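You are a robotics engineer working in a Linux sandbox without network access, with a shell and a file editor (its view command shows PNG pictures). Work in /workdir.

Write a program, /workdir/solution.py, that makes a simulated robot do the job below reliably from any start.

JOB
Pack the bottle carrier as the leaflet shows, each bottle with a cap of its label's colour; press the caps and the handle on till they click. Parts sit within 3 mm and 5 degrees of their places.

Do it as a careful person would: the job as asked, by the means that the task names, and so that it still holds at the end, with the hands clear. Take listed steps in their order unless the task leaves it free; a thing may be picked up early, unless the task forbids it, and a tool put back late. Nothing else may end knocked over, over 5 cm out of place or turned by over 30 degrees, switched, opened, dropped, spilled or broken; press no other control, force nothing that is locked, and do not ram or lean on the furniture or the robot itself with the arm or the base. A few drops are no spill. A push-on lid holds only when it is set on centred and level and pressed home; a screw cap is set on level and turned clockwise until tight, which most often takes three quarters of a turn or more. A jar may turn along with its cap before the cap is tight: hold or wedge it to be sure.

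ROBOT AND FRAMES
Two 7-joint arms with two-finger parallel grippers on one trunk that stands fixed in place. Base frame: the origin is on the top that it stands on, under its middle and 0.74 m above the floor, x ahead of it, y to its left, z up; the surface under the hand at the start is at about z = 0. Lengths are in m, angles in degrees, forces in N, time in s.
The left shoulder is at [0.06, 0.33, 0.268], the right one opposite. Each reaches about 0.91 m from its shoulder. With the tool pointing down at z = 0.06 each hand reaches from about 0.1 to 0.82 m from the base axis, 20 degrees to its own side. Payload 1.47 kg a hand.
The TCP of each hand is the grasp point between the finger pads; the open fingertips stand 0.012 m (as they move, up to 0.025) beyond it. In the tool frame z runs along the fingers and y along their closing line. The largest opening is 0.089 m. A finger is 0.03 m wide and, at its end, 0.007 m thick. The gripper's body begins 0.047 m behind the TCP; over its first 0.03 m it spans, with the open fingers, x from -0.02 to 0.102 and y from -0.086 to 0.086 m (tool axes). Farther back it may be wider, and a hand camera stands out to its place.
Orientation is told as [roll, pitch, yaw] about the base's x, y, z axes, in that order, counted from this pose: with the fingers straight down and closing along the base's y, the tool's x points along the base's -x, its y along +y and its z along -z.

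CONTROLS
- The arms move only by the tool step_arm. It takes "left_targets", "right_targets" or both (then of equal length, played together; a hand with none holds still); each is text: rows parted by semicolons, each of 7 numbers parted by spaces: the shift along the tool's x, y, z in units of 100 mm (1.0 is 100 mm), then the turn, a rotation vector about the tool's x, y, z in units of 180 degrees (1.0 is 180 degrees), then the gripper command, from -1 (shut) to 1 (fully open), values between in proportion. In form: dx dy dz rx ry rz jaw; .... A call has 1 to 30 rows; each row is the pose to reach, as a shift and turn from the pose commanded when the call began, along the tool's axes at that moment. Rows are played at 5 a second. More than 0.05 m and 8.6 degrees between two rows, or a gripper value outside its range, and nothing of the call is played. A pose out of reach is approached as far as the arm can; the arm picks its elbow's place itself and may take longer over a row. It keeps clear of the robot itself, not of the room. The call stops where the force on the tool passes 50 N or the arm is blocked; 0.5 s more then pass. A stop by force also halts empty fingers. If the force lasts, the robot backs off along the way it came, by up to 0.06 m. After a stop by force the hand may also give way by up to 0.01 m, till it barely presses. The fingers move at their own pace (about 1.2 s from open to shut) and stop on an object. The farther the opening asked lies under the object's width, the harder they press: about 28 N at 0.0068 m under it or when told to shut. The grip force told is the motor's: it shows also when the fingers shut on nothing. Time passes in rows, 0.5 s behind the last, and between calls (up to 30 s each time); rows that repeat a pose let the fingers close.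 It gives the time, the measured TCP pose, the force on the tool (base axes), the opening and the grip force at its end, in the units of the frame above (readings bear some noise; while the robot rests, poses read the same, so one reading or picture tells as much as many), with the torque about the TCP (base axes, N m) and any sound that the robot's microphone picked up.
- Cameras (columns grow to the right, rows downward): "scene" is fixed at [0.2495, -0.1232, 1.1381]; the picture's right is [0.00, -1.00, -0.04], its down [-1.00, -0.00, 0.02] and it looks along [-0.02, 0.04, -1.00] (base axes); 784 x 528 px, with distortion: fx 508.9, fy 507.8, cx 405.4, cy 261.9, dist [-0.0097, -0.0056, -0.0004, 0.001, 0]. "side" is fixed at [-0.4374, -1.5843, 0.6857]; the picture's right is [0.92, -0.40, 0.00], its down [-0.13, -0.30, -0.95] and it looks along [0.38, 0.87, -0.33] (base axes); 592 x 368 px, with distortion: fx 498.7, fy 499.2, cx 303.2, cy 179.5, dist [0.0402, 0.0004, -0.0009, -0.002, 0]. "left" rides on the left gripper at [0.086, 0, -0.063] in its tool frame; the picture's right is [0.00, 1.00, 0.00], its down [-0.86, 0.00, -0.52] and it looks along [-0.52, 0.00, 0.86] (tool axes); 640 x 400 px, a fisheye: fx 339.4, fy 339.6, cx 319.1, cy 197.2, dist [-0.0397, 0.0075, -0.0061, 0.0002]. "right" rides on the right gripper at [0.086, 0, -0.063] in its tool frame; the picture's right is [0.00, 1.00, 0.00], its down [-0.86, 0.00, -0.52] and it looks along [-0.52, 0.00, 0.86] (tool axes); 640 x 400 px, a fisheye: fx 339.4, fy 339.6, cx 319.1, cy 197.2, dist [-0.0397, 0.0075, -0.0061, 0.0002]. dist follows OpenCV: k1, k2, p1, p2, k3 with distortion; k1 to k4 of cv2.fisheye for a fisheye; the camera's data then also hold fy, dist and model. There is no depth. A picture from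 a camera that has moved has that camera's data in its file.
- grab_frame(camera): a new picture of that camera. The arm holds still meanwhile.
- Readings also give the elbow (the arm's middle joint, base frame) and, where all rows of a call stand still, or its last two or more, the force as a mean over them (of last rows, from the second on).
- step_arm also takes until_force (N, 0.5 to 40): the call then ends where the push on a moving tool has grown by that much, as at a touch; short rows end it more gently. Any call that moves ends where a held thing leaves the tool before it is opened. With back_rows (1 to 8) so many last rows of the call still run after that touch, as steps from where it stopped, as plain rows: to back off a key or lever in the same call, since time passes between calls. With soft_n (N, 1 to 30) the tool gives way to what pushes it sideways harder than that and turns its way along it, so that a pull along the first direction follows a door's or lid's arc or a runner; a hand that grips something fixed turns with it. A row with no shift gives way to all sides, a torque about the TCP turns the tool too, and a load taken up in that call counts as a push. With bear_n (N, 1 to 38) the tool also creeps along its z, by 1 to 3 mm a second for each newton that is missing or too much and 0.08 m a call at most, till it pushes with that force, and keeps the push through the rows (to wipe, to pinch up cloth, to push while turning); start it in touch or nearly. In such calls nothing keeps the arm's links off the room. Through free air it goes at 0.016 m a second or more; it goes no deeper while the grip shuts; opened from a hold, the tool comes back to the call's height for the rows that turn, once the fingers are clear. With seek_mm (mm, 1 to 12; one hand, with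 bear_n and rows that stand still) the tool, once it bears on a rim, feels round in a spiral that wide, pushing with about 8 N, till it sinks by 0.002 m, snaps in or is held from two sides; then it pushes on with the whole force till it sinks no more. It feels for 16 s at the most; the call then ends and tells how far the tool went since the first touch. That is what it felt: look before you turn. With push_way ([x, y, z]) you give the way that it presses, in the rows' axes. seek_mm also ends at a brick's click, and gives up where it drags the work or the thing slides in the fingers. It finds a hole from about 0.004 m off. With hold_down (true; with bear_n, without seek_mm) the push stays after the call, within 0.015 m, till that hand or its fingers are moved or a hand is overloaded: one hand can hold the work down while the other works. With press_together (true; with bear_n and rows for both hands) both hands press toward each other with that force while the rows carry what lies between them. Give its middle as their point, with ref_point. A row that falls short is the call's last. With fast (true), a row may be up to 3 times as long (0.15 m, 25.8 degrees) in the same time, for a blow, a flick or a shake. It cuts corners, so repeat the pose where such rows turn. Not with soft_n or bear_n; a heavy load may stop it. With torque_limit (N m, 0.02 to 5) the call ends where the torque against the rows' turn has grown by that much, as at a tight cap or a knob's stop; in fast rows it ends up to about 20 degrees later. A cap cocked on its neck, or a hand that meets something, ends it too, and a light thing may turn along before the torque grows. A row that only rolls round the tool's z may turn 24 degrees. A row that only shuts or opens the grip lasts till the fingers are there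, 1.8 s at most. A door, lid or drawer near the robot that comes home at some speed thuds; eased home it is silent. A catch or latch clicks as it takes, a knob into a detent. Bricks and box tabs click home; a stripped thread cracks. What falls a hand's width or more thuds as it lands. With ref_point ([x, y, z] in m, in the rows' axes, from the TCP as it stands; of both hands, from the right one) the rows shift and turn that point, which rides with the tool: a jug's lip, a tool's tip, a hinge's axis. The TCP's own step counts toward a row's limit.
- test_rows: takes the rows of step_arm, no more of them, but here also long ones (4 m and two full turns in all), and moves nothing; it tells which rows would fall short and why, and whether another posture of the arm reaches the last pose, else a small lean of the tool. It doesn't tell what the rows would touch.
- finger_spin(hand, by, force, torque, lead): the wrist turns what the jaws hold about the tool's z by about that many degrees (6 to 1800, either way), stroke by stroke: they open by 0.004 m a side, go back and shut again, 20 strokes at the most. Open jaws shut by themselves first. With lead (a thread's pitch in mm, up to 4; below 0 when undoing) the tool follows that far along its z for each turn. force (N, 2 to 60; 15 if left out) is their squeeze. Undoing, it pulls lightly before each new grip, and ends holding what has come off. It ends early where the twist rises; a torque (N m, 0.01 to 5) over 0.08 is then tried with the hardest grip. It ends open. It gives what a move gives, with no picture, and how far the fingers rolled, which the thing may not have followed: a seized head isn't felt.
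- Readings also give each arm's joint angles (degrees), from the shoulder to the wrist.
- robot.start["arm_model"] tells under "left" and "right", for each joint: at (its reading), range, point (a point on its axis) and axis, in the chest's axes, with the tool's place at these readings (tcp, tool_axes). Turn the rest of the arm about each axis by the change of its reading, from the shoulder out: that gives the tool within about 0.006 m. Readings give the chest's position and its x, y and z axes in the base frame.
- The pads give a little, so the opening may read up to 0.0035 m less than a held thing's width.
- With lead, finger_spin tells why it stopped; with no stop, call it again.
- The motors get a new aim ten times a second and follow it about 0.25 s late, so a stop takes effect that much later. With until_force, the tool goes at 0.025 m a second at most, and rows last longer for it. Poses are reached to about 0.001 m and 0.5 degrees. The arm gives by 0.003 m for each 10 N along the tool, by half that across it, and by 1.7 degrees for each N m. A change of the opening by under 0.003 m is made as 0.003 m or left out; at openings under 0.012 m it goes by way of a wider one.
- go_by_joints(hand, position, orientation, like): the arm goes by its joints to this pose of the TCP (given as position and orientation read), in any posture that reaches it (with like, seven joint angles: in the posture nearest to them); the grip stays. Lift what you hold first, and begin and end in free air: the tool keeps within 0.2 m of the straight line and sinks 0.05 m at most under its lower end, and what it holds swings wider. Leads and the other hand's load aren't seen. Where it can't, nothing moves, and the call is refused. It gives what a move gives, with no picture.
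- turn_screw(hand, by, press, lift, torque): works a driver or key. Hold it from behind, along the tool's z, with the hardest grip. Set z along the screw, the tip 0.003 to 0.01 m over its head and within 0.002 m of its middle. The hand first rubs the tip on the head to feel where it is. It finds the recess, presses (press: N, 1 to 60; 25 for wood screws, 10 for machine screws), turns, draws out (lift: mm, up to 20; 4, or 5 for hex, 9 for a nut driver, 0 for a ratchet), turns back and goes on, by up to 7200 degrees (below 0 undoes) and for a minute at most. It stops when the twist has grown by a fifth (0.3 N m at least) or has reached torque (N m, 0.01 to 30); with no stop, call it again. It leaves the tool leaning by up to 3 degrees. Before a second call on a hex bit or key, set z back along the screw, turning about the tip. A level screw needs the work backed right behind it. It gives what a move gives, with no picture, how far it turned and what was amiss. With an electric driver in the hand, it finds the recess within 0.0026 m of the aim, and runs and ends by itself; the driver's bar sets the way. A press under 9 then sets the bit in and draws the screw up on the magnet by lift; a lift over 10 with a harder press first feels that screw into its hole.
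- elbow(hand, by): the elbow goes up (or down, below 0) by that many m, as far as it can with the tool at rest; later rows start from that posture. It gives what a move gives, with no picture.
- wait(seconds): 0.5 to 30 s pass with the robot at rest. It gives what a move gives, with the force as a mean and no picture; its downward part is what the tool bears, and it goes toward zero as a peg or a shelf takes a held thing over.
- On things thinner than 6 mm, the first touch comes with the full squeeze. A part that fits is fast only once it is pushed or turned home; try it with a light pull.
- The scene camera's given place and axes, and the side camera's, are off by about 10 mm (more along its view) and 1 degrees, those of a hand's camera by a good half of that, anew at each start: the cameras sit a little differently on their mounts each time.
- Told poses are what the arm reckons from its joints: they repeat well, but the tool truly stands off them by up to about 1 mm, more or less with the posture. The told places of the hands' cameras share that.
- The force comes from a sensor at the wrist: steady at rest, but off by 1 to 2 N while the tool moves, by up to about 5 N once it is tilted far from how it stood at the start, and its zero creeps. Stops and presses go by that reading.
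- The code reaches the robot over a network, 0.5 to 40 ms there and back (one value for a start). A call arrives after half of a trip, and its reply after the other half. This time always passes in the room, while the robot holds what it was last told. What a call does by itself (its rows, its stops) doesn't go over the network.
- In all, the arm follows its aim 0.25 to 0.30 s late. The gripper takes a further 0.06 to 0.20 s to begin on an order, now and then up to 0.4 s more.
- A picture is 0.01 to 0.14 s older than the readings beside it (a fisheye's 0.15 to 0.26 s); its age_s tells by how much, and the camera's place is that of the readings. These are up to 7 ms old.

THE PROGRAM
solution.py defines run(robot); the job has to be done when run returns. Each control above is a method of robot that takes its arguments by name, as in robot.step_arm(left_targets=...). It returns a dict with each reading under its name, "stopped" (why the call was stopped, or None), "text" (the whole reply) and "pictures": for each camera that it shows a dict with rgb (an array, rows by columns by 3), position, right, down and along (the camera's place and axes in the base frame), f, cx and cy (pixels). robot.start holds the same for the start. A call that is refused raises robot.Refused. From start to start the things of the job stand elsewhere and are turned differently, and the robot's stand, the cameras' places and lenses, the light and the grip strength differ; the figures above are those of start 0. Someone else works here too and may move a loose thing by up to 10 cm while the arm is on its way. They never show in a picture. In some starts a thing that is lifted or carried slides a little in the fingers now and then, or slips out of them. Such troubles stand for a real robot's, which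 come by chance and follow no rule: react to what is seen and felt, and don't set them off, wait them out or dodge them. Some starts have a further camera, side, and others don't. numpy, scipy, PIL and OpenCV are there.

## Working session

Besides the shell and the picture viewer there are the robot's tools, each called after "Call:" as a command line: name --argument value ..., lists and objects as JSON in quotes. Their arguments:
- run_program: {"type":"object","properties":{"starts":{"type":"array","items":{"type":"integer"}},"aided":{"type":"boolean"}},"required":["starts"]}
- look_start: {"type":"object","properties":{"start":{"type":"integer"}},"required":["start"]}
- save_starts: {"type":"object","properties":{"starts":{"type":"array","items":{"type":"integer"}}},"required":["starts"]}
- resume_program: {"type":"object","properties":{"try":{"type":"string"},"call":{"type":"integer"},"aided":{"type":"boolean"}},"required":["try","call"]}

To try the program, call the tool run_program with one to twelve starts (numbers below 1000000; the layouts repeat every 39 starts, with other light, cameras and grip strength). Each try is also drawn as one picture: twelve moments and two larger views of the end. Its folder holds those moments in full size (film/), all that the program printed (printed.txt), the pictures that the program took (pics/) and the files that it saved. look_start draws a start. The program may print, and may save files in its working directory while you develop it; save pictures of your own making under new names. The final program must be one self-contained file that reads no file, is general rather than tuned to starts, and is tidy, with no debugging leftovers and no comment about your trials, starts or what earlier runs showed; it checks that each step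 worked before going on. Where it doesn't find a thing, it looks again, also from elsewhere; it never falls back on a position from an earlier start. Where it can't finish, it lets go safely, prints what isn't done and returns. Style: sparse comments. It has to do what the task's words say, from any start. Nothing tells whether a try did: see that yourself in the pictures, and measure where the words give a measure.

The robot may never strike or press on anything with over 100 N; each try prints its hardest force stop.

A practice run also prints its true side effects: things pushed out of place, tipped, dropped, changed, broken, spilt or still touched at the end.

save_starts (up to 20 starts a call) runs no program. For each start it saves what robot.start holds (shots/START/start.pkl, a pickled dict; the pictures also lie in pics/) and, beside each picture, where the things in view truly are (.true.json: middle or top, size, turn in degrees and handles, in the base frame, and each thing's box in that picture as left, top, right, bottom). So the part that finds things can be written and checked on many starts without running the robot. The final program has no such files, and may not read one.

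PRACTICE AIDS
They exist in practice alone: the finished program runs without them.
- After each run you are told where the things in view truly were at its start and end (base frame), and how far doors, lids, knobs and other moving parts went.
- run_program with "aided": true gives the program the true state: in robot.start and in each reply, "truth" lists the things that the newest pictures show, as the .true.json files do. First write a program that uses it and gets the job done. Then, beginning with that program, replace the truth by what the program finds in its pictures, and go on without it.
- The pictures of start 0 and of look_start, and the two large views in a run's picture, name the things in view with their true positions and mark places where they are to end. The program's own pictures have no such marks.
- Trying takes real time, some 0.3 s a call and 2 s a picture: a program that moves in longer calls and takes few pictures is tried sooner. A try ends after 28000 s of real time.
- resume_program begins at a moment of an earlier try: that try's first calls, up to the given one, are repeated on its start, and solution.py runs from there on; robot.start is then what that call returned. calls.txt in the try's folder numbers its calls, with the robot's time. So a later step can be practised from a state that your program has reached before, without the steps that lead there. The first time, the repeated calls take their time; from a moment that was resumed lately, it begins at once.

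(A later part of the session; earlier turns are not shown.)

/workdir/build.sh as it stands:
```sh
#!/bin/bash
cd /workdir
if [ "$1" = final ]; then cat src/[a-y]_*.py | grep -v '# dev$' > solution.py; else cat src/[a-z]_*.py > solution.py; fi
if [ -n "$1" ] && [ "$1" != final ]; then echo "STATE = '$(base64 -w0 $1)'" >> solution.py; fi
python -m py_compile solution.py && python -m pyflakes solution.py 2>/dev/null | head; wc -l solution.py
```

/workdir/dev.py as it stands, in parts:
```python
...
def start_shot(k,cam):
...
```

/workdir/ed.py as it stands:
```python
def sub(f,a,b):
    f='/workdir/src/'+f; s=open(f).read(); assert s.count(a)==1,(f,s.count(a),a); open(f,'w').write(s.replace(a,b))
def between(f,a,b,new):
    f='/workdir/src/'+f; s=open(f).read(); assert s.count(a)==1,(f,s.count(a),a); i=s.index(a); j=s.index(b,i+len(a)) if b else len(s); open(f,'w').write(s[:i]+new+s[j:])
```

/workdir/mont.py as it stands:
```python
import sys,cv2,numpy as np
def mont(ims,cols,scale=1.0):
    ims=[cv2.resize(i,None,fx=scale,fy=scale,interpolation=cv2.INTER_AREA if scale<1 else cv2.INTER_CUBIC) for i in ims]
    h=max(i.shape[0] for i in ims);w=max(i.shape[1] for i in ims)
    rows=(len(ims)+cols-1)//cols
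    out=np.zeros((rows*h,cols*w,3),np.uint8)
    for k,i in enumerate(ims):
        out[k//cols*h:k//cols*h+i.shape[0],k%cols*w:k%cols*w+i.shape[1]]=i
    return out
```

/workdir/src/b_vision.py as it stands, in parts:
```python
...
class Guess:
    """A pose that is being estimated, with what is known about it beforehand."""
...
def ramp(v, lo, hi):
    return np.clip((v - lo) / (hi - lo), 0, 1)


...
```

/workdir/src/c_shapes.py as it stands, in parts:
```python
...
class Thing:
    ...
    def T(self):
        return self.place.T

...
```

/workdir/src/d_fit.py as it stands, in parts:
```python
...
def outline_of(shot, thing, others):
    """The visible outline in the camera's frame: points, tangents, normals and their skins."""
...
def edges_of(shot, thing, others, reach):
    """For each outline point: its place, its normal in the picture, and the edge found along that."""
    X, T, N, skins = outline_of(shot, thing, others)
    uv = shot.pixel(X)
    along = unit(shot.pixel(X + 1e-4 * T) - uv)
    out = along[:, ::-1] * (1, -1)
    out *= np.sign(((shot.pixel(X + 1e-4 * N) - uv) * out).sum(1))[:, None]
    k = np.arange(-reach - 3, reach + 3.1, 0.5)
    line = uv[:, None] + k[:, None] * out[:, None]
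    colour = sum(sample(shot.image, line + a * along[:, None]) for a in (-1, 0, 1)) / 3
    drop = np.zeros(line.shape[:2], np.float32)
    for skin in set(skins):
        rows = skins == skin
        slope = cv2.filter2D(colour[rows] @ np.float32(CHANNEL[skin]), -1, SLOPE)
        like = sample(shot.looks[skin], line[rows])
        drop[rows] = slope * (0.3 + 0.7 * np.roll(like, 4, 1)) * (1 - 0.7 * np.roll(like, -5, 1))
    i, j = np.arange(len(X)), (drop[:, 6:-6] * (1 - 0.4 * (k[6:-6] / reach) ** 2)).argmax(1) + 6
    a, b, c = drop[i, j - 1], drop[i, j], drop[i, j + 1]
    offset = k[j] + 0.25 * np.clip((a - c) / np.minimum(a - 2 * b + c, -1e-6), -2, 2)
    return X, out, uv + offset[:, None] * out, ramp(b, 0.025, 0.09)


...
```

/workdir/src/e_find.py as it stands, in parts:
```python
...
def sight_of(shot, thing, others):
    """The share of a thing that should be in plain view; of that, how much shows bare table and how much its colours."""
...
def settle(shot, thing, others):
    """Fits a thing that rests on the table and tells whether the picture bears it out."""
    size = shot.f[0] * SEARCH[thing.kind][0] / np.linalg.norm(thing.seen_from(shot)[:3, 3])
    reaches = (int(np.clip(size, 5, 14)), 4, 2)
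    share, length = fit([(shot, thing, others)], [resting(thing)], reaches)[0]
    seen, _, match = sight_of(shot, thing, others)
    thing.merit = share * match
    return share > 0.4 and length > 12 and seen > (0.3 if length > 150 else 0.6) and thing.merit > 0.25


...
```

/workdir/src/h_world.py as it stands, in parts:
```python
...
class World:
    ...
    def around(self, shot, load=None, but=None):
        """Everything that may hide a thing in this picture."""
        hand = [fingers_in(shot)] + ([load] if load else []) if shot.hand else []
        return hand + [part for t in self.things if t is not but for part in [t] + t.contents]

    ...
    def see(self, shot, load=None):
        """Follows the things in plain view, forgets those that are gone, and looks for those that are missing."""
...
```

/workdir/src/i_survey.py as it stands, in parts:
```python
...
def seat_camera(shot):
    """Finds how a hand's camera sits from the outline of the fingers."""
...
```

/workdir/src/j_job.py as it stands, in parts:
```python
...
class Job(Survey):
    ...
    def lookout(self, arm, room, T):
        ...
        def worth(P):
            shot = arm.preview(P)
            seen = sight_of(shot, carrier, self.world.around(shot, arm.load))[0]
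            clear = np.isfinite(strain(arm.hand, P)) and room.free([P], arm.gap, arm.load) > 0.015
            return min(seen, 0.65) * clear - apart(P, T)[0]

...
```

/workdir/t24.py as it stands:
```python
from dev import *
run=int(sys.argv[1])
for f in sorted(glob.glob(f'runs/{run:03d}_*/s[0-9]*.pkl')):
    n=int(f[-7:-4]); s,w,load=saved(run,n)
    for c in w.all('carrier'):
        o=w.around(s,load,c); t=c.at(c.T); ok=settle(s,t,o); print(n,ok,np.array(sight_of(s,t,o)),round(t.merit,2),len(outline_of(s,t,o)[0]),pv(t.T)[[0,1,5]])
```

View /workdir/v/a.png

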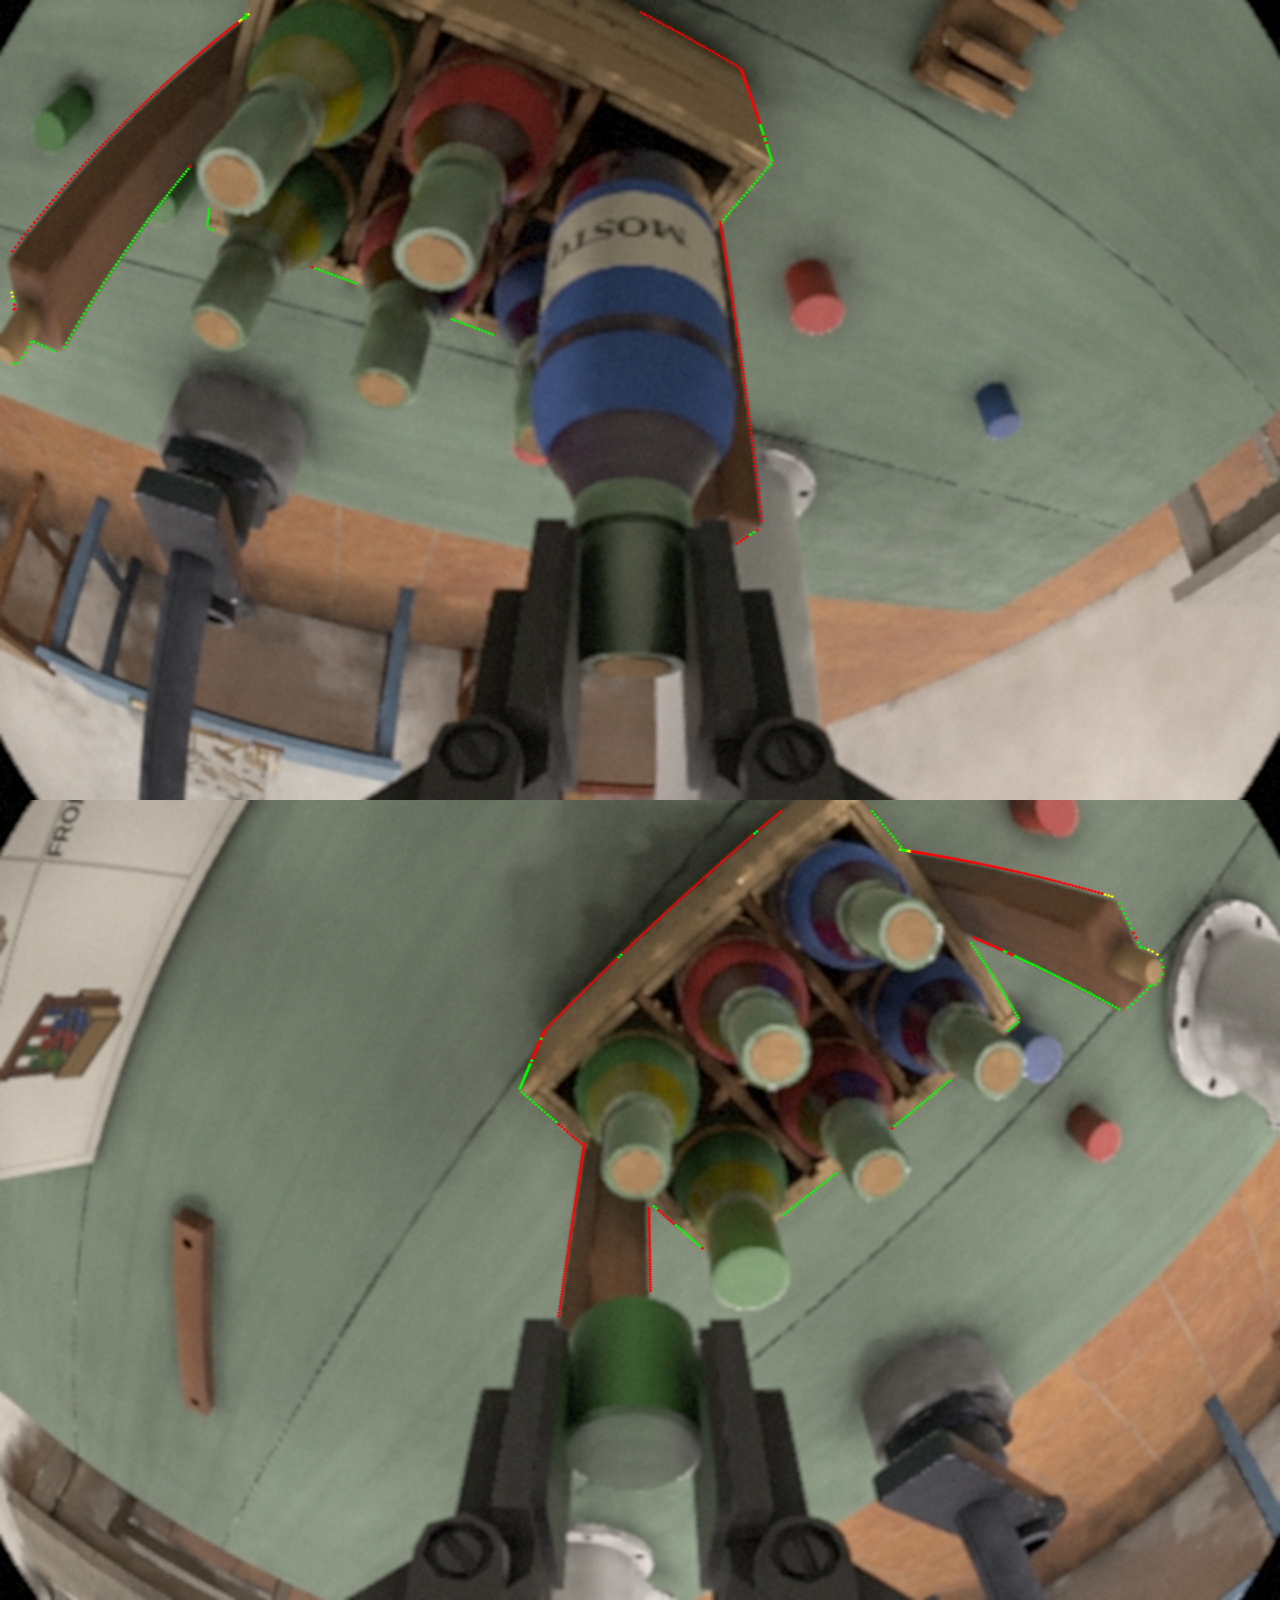

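```bash
cd /workdir; cat > t26.py <<'E'
from dev import *
from multiprocessing import Pool
NAME={'oil bottle':('bottle','green'),'vinegar bottle':('bottle','red'),'must bottle':('bottle','blue'),'wooden bottle carrier':('carrier',None)}
def key(n):
    if n in NAME: return NAME[n]
    if 'cap' in n: return ('cap',n.split()[0])
    if 'handle' in n: return ('handle',None)
    if n=='short divider': return ('rack',None)
def one(k):
    out=[]
    for cam in ('left','right','scene'):
        s=start_shot(k,cam)
        if s.hand: s.mount=Guess(np.eye(4),(0.004,0.004,0.009,0.5,0.5,0.5)); seat_camera(s)
        w=World(); w.see(s)
        for t in w.things:
            if t.kind=='leaflet': out.append((k,cam,'leaflet',0,t.merit)); continue
            d=[np.hypot(*(np.array(u['centre'][:2])-t.T[:2,3])) for u in s.truth if key(u['name'])==(t.kind,t.colour)]
            out.append((k,cam,str(t),min(d) if d else -1,t.merit))
    return out
if __name__=='__main__':
    R=sum(Pool(2).map(one,range(39)),[])
    import collections
    print(collections.Counter((r[1]=='scene',r[2].split()[-1]) for r in R if r[3]<(0.05 if r[1]=='scene' else 0.02)))
    for r in R:
        if r[3]>=(0.05 if r[1]=='scene' else 0.02) or r[3]<0: print(r)
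E
time python t26.py; python - <<'E'
from ed import *
sub('d_fit.py','''    return X, out, uv + offset[:, None] * out, ramp(b, 0.025, 0.09)''','''    light = np.where(skins == "black", 1, np.clip(colour[i, j - 4].max(-1), 0.4, 1))
    return X, out, uv + offset[:, None] * out, ramp(b / light, 0.025, 0.09)''')
E
python t26.py; python t24.py 20 | head -20
```

```text
Counter({(True, 'cap'): 222, (True, 'bottle'): 199, (False, 'cap'): 191, (False, 'bottle'): 166, (False, 'leaflet'): 67, (False, 'rack'): 60, (False, 'handle'): 51, (False, 'carrier'): 50, (True, 'carrier'): 38, (True, 'rack'): 36, (True, 'handle'): 33, (True, 'leaflet'): 32})
(0, 'left', 'handle', -1, np.float64(0.7103916545915389))
(1, 'scene', 'handle', -1, np.float64(0.5106452297187544))
(2, 'left', 'handle', -1, np.float64(0.9144594465772603))
(2, 'right', 'handle', -1, np.float64(0.406860661275738))
(2, 'scene', 'handle', -1, np.float64(0.7613122341653132))
(3, 'left', 'handle', -1, np.float64(0.7770541856567104))
(3, 'right', 'handle', -1, np.float64(0.6562825208512515))
(3, 'scene', 'handle', -1, np.float64(0.7786014470872021))
(4, 'left', 'handle', -1, np.float64(0.9870911811938172))
(4, 'right', 'handle', -1, np.float64(0.44570574722283607))
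(4, 'scene', 'handle', -1, np.float64(0.9755788386417797))
(5, 'left', 'handle', -1, np.float64(0.9811630569651564))
(5, 'right', 'handle', -1, np.float64(0.5639695318124872))
(5, 'scene', 'handle', -1, np.float64(0.8428807019233079))
(6, 'left', 'handle', -1, np.float64(0.7802774752156281))
(6, 'right', 'handle', -1, np.float64(0.8379619279270913))
(7, 'left', 'handle', -1, np.float64(0.4591809178037326))
(7, 'scene', 'handle', -1, np.float64(0.9769637594110567))
(8, 'left', 'handle', -1, np.float64(0.7447152650102307))
(8, 'scene', 'handle', -1, np.float64(0.7471939528450947))
(9, 'left', 'green cap', np.float64(0.5780114040181162), np.float64(0.46738677164688874))
(9, 'left', 'handle', -1, np.float64(0.9351682842481652))
(9, 'right', 'handle', -1, np.float64(0.8011736782503504))
(9, 'scene', 'handle', -1, np.float64(0.9020741009029749))
(10, 'left', 'green cap', np.float64(0.268328567485358), np.float64(0.5074323155317977))
(10, 'scene', 'handle', -1, np.float64(0.68094511274404))
(11, 'left', 'handle', -1, np.float64(0.8331926030680372))
(11, 'right', 'red cap', np.float64(0.3955856699934362), np.float64(0.4375056880706871))
(11, 'scene', 'handle', -1, np.float64(0.7948236044987956))
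(12, 'left', 'handle', -1, np.float64(0.42606237862356716))
(12, 'right', 'handle', -1, np.float64(0.7522952552734917))
(12, 'scene', 'handle', -1, np.float64(0.829640978735635))
(13, 'left', 'red cap', np.float64(0.46694916333578046), np.float64(0.2688349169380719))
(13, 'left', 'handle', -1, np.float64(0.7314860414167471))
(13, 'right', 'handle', -1, np.float64(0.5242088221758583))
(13, 'scene', 'handle', -1, np.float64(0.8267277908843719))
(14, 'scene', 'handle', -1, np.float64(0.9719482816443509))
(15, 'left', 'handle', -1, np.float64(0.9125199555071801))
(15, 'right', 'handle', -1, np.float64(0.746731225184712))
(15, 'scene', 'green cap', np.float64(0.6044298860703703), np.float64(0.43778049881140213))
(15, 'scene', 'green cap', np.float64(0.6202168378253695), np.float64(0.5131052355820507))
(15, 'scene', 'handle', -1, np.float64(0.9518475767303358))
(17, 'left', 'green cap', np.float64(0.6096598731885103), np.float64(0.6560031784168243))
(17, 'left', 'handle', -1, np.float64(0.6332241537176903))
(17, 'right', 'handle', -1, np.float64(0.7404014263602957))
(17, 'scene', 'handle', -1, np.float64(0.9782874685568457))
(18, 'right', 'carrier', np.float64(0.04506498386156435), np.float64(0.3330269681021864))
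(18, 'scene', 'blue bottle', np.float64(0.050881888426137736), np.float64(0.3810706067951653))
(18, 'scene', 'handle', -1, np.float64(0.9754054284945506))
(19, 'left', 'handle', -1, np.float64(0.7657621387476722))
(20, 'left', 'handle', -1, np.float64(0.7330145040399343))
(20, 'scene', 'handle', -1, np.float64(0.5377455697174))
(21, 'left', 'handle', -1, np.float64(0.7462796592278472))
(21, 'scene', 'handle', -1, np.float64(0.7443592863956678))
(22, 'left', 'handle', -1, np.float64(0.8420868055467853))
(22, 'right', 'handle', -1, np.float64(0.430772490931071))
(22, 'scene', 'handle', -1, np.float64(0.9769940014643067))
(23, 'scene', 'handle', -1, np.float64(0.786092052950977))
(24, 'left', 'handle', -1, np.float64(0.967952405475622))
(24, 'right', 'handle', -1, np.float64(0.8549608336997488))
(24, 'scene', 'handle', -1, np.float64(0.8699510058367207))
(25, 'left', 'handle', -1, np.float64(0.7167453329545974))
(25, 'right', 'handle', -1, np.float64(0.4825885330775165))
(26, 'left', 'handle', -1, np.float64(0.9300978149455389))
(26, 'scene', 'handle', -1, np.float64(0.4853452453211167))
(27, 'left', 'handle', -1, np.float64(0.9627722632625005))
(27, 'scene', 'handle', -1, np.float64(0.7341391733569834))
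(28, 'right', 'handle', -1, np.float64(0.4874105410571041))
(28, 'scene', 'handle', -1, np.float64(0.9535911945088354))
(29, 'left', 'handle', -1, np.float64(0.7151801187178577))
(29, 'right', 'handle', -1, np.float64(0.48816613687528304))
(29, 'scene', 'handle', -1, np.float64(0.5362285242696357))
(30, 'left', 'handle', -1, np.float64(0.8116815692268773))
(30, 'right', 'green cap', np.float64(0.38479499205012435), np.float64(0.4802370105807212))
(30, 'right', 'handle', -1, np.float64(0.8369493287093233))
(30, 'scene', 'handle', -1, np.float64(0.8743106769490163))
(31, 'left', 'handle', -1, np.float64(0.4984822625356589))
(31, 'right', 'handle', -1, np.float64(0.7666504346184252))
(31, 'scene', 'handle', -1, np.float64(0.8129027331578599))
(32, 'left', 'handle', -1, np.float64(0.7785142498536977))
(32, 'right', 'handle', -1, np.float64(0.7575162963157727))
(32, 'scene', 'handle', -1, np.float64(0.8721061955595503))
(33, 'scene', 'handle', -1, np.float64(0.7369813018290206))
(34, 'left', 'handle', -1, np.float64(0.9955477460826815))
(34, 'right', 'handle', -1, np.float64(0.6514980999701327))
(34, 'scene', 'handle', -1, np.float64(0.9850853123653224))
(35, 'scene', 'handle', -1, np.float64(0.3437855857669981))
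(36, 'left', 'handle', -1, np.float64(0.6422045945545345))
(37, 'left', 'handle', -1, np.float64(0.6315255378284844))
(37, 'right', 'handle', -1, np.float64(0.4626339802506954))
(37, 'scene', 'handle', -1, np.float64(0.5410446013262438))
(38, 'left', 'handle', -1, np.float64(0.995815141982494))
(38, 'right', 'handle', -1, np.float64(0.6676344619202014))
(38, 'scene', 'handle', -1, np.float64(0.7338805081483053))
Counter({(True, 'cap'): 221, (True, 'bottle'): 199, (False, 'cap'): 193, (False, 'bottle'): 166, (False, 'leaflet'): 67, (False, 'rack'): 61, (False, 'handle'): 51, (False, 'carrier'): 50, (True, 'carrier'): 38, (True, 'rack'): 37, (True, 'leaflet'): 33, (True, 'handle'): 33})
(0, 'left', 'handle', -1, np.float64(0.8819121715158841))
(1, 'scene', 'handle', -1, np.float64(0.5250497624371238))
(2, 'left', 'handle', -1, np.float64(0.931445504526411))
(2, 'right', 'handle', -1, np.float64(0.4110110386746751))
(2, 'scene', 'handle', -1, np.float64(0.822600144265842))
(3, 'left', 'handle', -1, np.float64(0.8591161011118272))
(3, 'right', 'handle', -1, np.float64(0.80167546209594))
(3, 'scene', 'handle', -1, np.float64(0.9010429585759884))
(4, 'left', 'handle', -1, np.float64(0.987091175712373))
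(4, 'right', 'handle', -1, np.float64(0.5987786128720198))
(4, 'scene', 'handle', -1, np.float64(0.983417008987857))
(5, 'left', 'handle', -1, np.float64(0.9811630402380334))
(5, 'right', 'handle', -1, np.float64(0.7021473792047773))
(5, 'scene', 'handle', -1, np.float64(0.8847035645721383))
(6, 'left', 'handle', -1, np.float64(0.8855399940755618))
(6, 'right', 'handle', -1, np.float64(0.8401293054519097))
(7, 'left', 'handle', -1, np.float64(0.4646768602225676))
(7, 'scene', 'handle', -1, np.float64(0.987986954622309))
(8, 'left', 'handle', -1, np.float64(0.8107287559911016))
(8, 'scene', 'handle', -1, np.float64(0.7689157204985324))
(9, 'left', 'green cap', np.float64(0.5782102517907081), np.float64(0.4892252293192464))
(9, 'left', 'handle', -1, np.float64(0.9362020457478312))
(9, 'right', 'handle', -1, np.float64(0.9416381404312995))
(9, 'scene', 'handle', -1, np.float64(0.9702652626677053))
(10, 'scene', 'handle', -1, np.float64(0.7517919977812774))
(11, 'left', 'handle', -1, np.float64(0.9853534333448598))
(11, 'right', 'red cap', np.float64(0.39556593046819444), np.float64(0.4374119962913207))
(11, 'scene', 'handle', -1, np.float64(0.9309777643158628))
(12, 'left', 'handle', -1, np.float64(0.43368372992194903))
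(12, 'right', 'handle', -1, np.float64(0.8091604932471275))
(12, 'scene', 'handle', -1, np.float64(0.8444819912637415))
(13, 'left', 'red cap', np.float64(0.4664509204034627), np.float64(0.31208526408683446))
(13, 'left', 'handle', -1, np.float64(0.9197964863965195))
(13, 'right', 'handle', -1, np.float64(0.5248360110888943))
(13, 'scene', 'handle', -1, np.float64(0.9560527717188352))
(14, 'left', 'handle', -1, np.float64(0.3768929132441941))
(14, 'scene', 'handle', -1, np.float64(0.9740615977507214))
(15, 'left', 'handle', -1, np.float64(0.9734438339907684))
(15, 'right', 'handle', -1, np.float64(0.9854281288566539))
(15, 'scene', 'green cap', np.float64(0.6044757970807122), np.float64(0.4502298868780572))
(15, 'scene', 'green cap', np.float64(0.6198724186690299), np.float64(0.5211127270820837))
(15, 'scene', 'red cap', np.float64(0.1714735555486481), np.float64(0.2750909311010282))
(15, 'scene', 'handle', -1, np.float64(0.978104257200996))
(17, 'left', 'green cap', np.float64(0.6097551772410994), np.float64(0.6556435709636783))
(17, 'left', 'handle', -1, np.float64(0.9177104988097334))
(17, 'right', 'handle', -1, np.float64(0.9566600408152905))
(17, 'scene', 'handle', -1, np.float64(0.987696479232332))
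(18, 'right', 'carrier', np.float64(0.045093766075433916), np.float64(0.3518367839735062))
(18, 'scene', 'blue bottle', np.float64(0.05099859699880618), np.float64(0.40621627785926134))
(18, 'scene', 'handle', -1, np.float64(0.9778285505735147))
(19, 'left', 'handle', -1, np.float64(0.873559047091318))
(20, 'left', 'handle', -1, np.float64(0.9851791246776757))
(20, 'scene', 'handle', -1, np.float64(0.5349290602147615))
(21, 'left', 'handle', -1, np.float64(0.9931424974222426))
(21, 'scene', 'handle', -1, np.float64(0.7443331142971963))
(22, 'left', 'handle', -1, np.float64(0.8444115685760766))
(22, 'right', 'handle', -1, np.float64(0.4465273516132101))
(22, 'scene', 'handle', -1, np.float64(0.9862503554032062))
(23, 'scene', 'handle', -1, np.float64(0.7945603752923175))
(24, 'left', 'handle', -1, np.float64(0.9800205851611989))
(24, 'right', 'handle', -1, np.float64(0.950283818101182))
(24, 'scene', 'handle', -1, np.float64(0.8841829871536898))
(25, 'left', 'handle', -1, np.float64(0.8931757353100622))
(25, 'right', 'handle', -1, np.float64(0.4963427667926388))
(26, 'left', 'handle', -1, np.float64(0.9301411235399305))
(26, 'scene', 'handle', -1, np.float64(0.48522711608457453))
(27, 'left', 'handle', -1, np.float64(0.9554396361781774))
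(27, 'scene', 'handle', -1, np.float64(0.7889744080513454))
(28, 'right', 'blue cap', np.float64(0.43159147318093366), np.float64(0.3437127125335741))
(28, 'right', 'handle', -1, np.float64(0.6602753145345164))
(28, 'scene', 'handle', -1, np.float64(0.9846164589774804))
(29, 'left', 'handle', -1, np.float64(0.9950472233879647))
(29, 'right', 'handle', -1, np.float64(0.4886274955150074))
(29, 'scene', 'handle', -1, np.float64(0.5365527242511942))
(30, 'left', 'handle', -1, np.float64(0.8300324867600822))
(30, 'right', 'green cap', np.float64(0.3846159190921647), np.float64(0.5718983876428161))
(30, 'right', 'handle', -1, np.float64(0.8765292443587169))
(30, 'scene', 'handle', -1, np.float64(0.9053077815863668))
(31, 'left', 'handle', -1, np.float64(0.4989069234186162))
(31, 'right', 'handle', -1, np.float64(0.9579743455647747))
(31, 'scene', 'handle', -1, np.float64(0.9364107156801827))
(32, 'left', 'handle', -1, np.float64(0.7867475584694553))
(32, 'right', 'handle', -1, np.float64(0.7983453729871215))
(32, 'scene', 'handle', -1, np.float64(0.9008471020123047))
(33, 'scene', 'handle', -1, np.float64(0.8660988630550721))
(34, 'left', 'handle', -1, np.float64(0.9955484942519968))
(34, 'right', 'handle', -1, np.float64(0.8981463540899393))
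(34, 'scene', 'handle', -1, np.float64(0.9860319051531136))
(35, 'scene', 'handle', -1, np.float64(0.35054696716658207))
(36, 'left', 'handle', -1, np.float64(0.7348142856881675))
(37, 'left', 'handle', -1, np.float64(0.7012812314135589))
(37, 'right', 'carrier', np.float64(0.04030073265498488), np.float64(0.2557206917346123))
(37, 'scene', 'handle', -1, np.float64(0.5413201873149398))
(38, 'left', 'handle', -1, np.float64(0.9971050799268348))
(38, 'right', 'handle', -1, np.float64(0.8600414884207512))
(38, 'scene', 'handle', -1, np.float64(0.7402077336241388))
1 False [0.29 0.   0.96] 0.85 64 [ 278.48 -113.56  -97.14]
2 False [0. 1. 0.] 0.0 0 [ 278.21 -110.68  -96.89]
3 False [0.56 0.01 0.56] 0.5 124 [ 278.12 -111.05  -97.17]
5 True [0.63 0.02 0.69] 0.59 134 [ 278.03 -110.85  -97.12]
7 True [0.67 0.   0.71] 0.56 219 [ 277.92 -110.9   -97.44]
8 True [0.61 0.03 0.64] 0.56 230 [ 277.2  -111.07  -97.5 ]
9 True [0.7  0.   0.82] 0.58 415 [ 277.51 -111.61  -97.01]
10 False [0. 1. 0.] 0.0 0 [ 277.71 -111.6   -97.32]
11 False [0. 1. 0.] 0.0 0 [ 277.71 -111.6   -97.32]
12 True [0.79 0.   0.64] 0.57 447 [ 278.29 -111.18  -96.96]
13 True [0.79 0.   0.74] 0.62 541 [ 278.44 -110.55  -96.98]
14 True [0.31 0.   0.87] 0.8 360 [ 279.22 -111.28  -96.5 ]
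15 False [0.2  0.   0.98] 0.93 285 [ 278.67 -110.8   -97.07]
16 True [0.97 0.   0.76] 0.49 588 [ 278.2  -111.18  -96.89]
18 False [0.95 0.01 0.78] 0.21 591 [ 279.22 -111.21  -97.2 ]
20 True [0.96 0.   0.8 ] 0.62 594 [ 278.16 -111.45  -97.03]
22 True [0.87 0.   0.76] 0.5 228 [ 278.49 -112.42  -96.78]
23 False [1.   0.16 0.3 ] 0.06 369 [ 293.13 -112.51  -98.26]
24 True [0.94 0.01 0.91] 0.61 129 [ 278.34 -112.78  -97.56]
25 True [1.   0.01 0.91] 0.77 240 [ 278.42 -111.17  -96.56]
real	3m52.222s
user	7m31.986s
sys	0m6.681s
```

```bash
cd /workdir; sed -i 's/or r\[3\]<0: print/: print/' t26.py; python - <<'E'
from ed import *
sub('e_find.py','seen > (0.3 if length > 150 else 0.6)','seen > (0.3 if length > 90 and not thing.colour else 0.6)')
sub('j_job.py','''            seen = sight_of(shot, carrier, self.world.around(shot, arm.load))[0]
''','''            others = self.world.around(shot, arm.load, carrier)
            seen = min(sight_of(shot, carrier, others)[0], len(outline_of(shot, carrier, others)[0]) / 400, 0.6)
''')
sub('j_job.py','return min(seen, 0.65) * clear','return seen * clear')
E
./build.sh
```

```text
1699 solution.py
```

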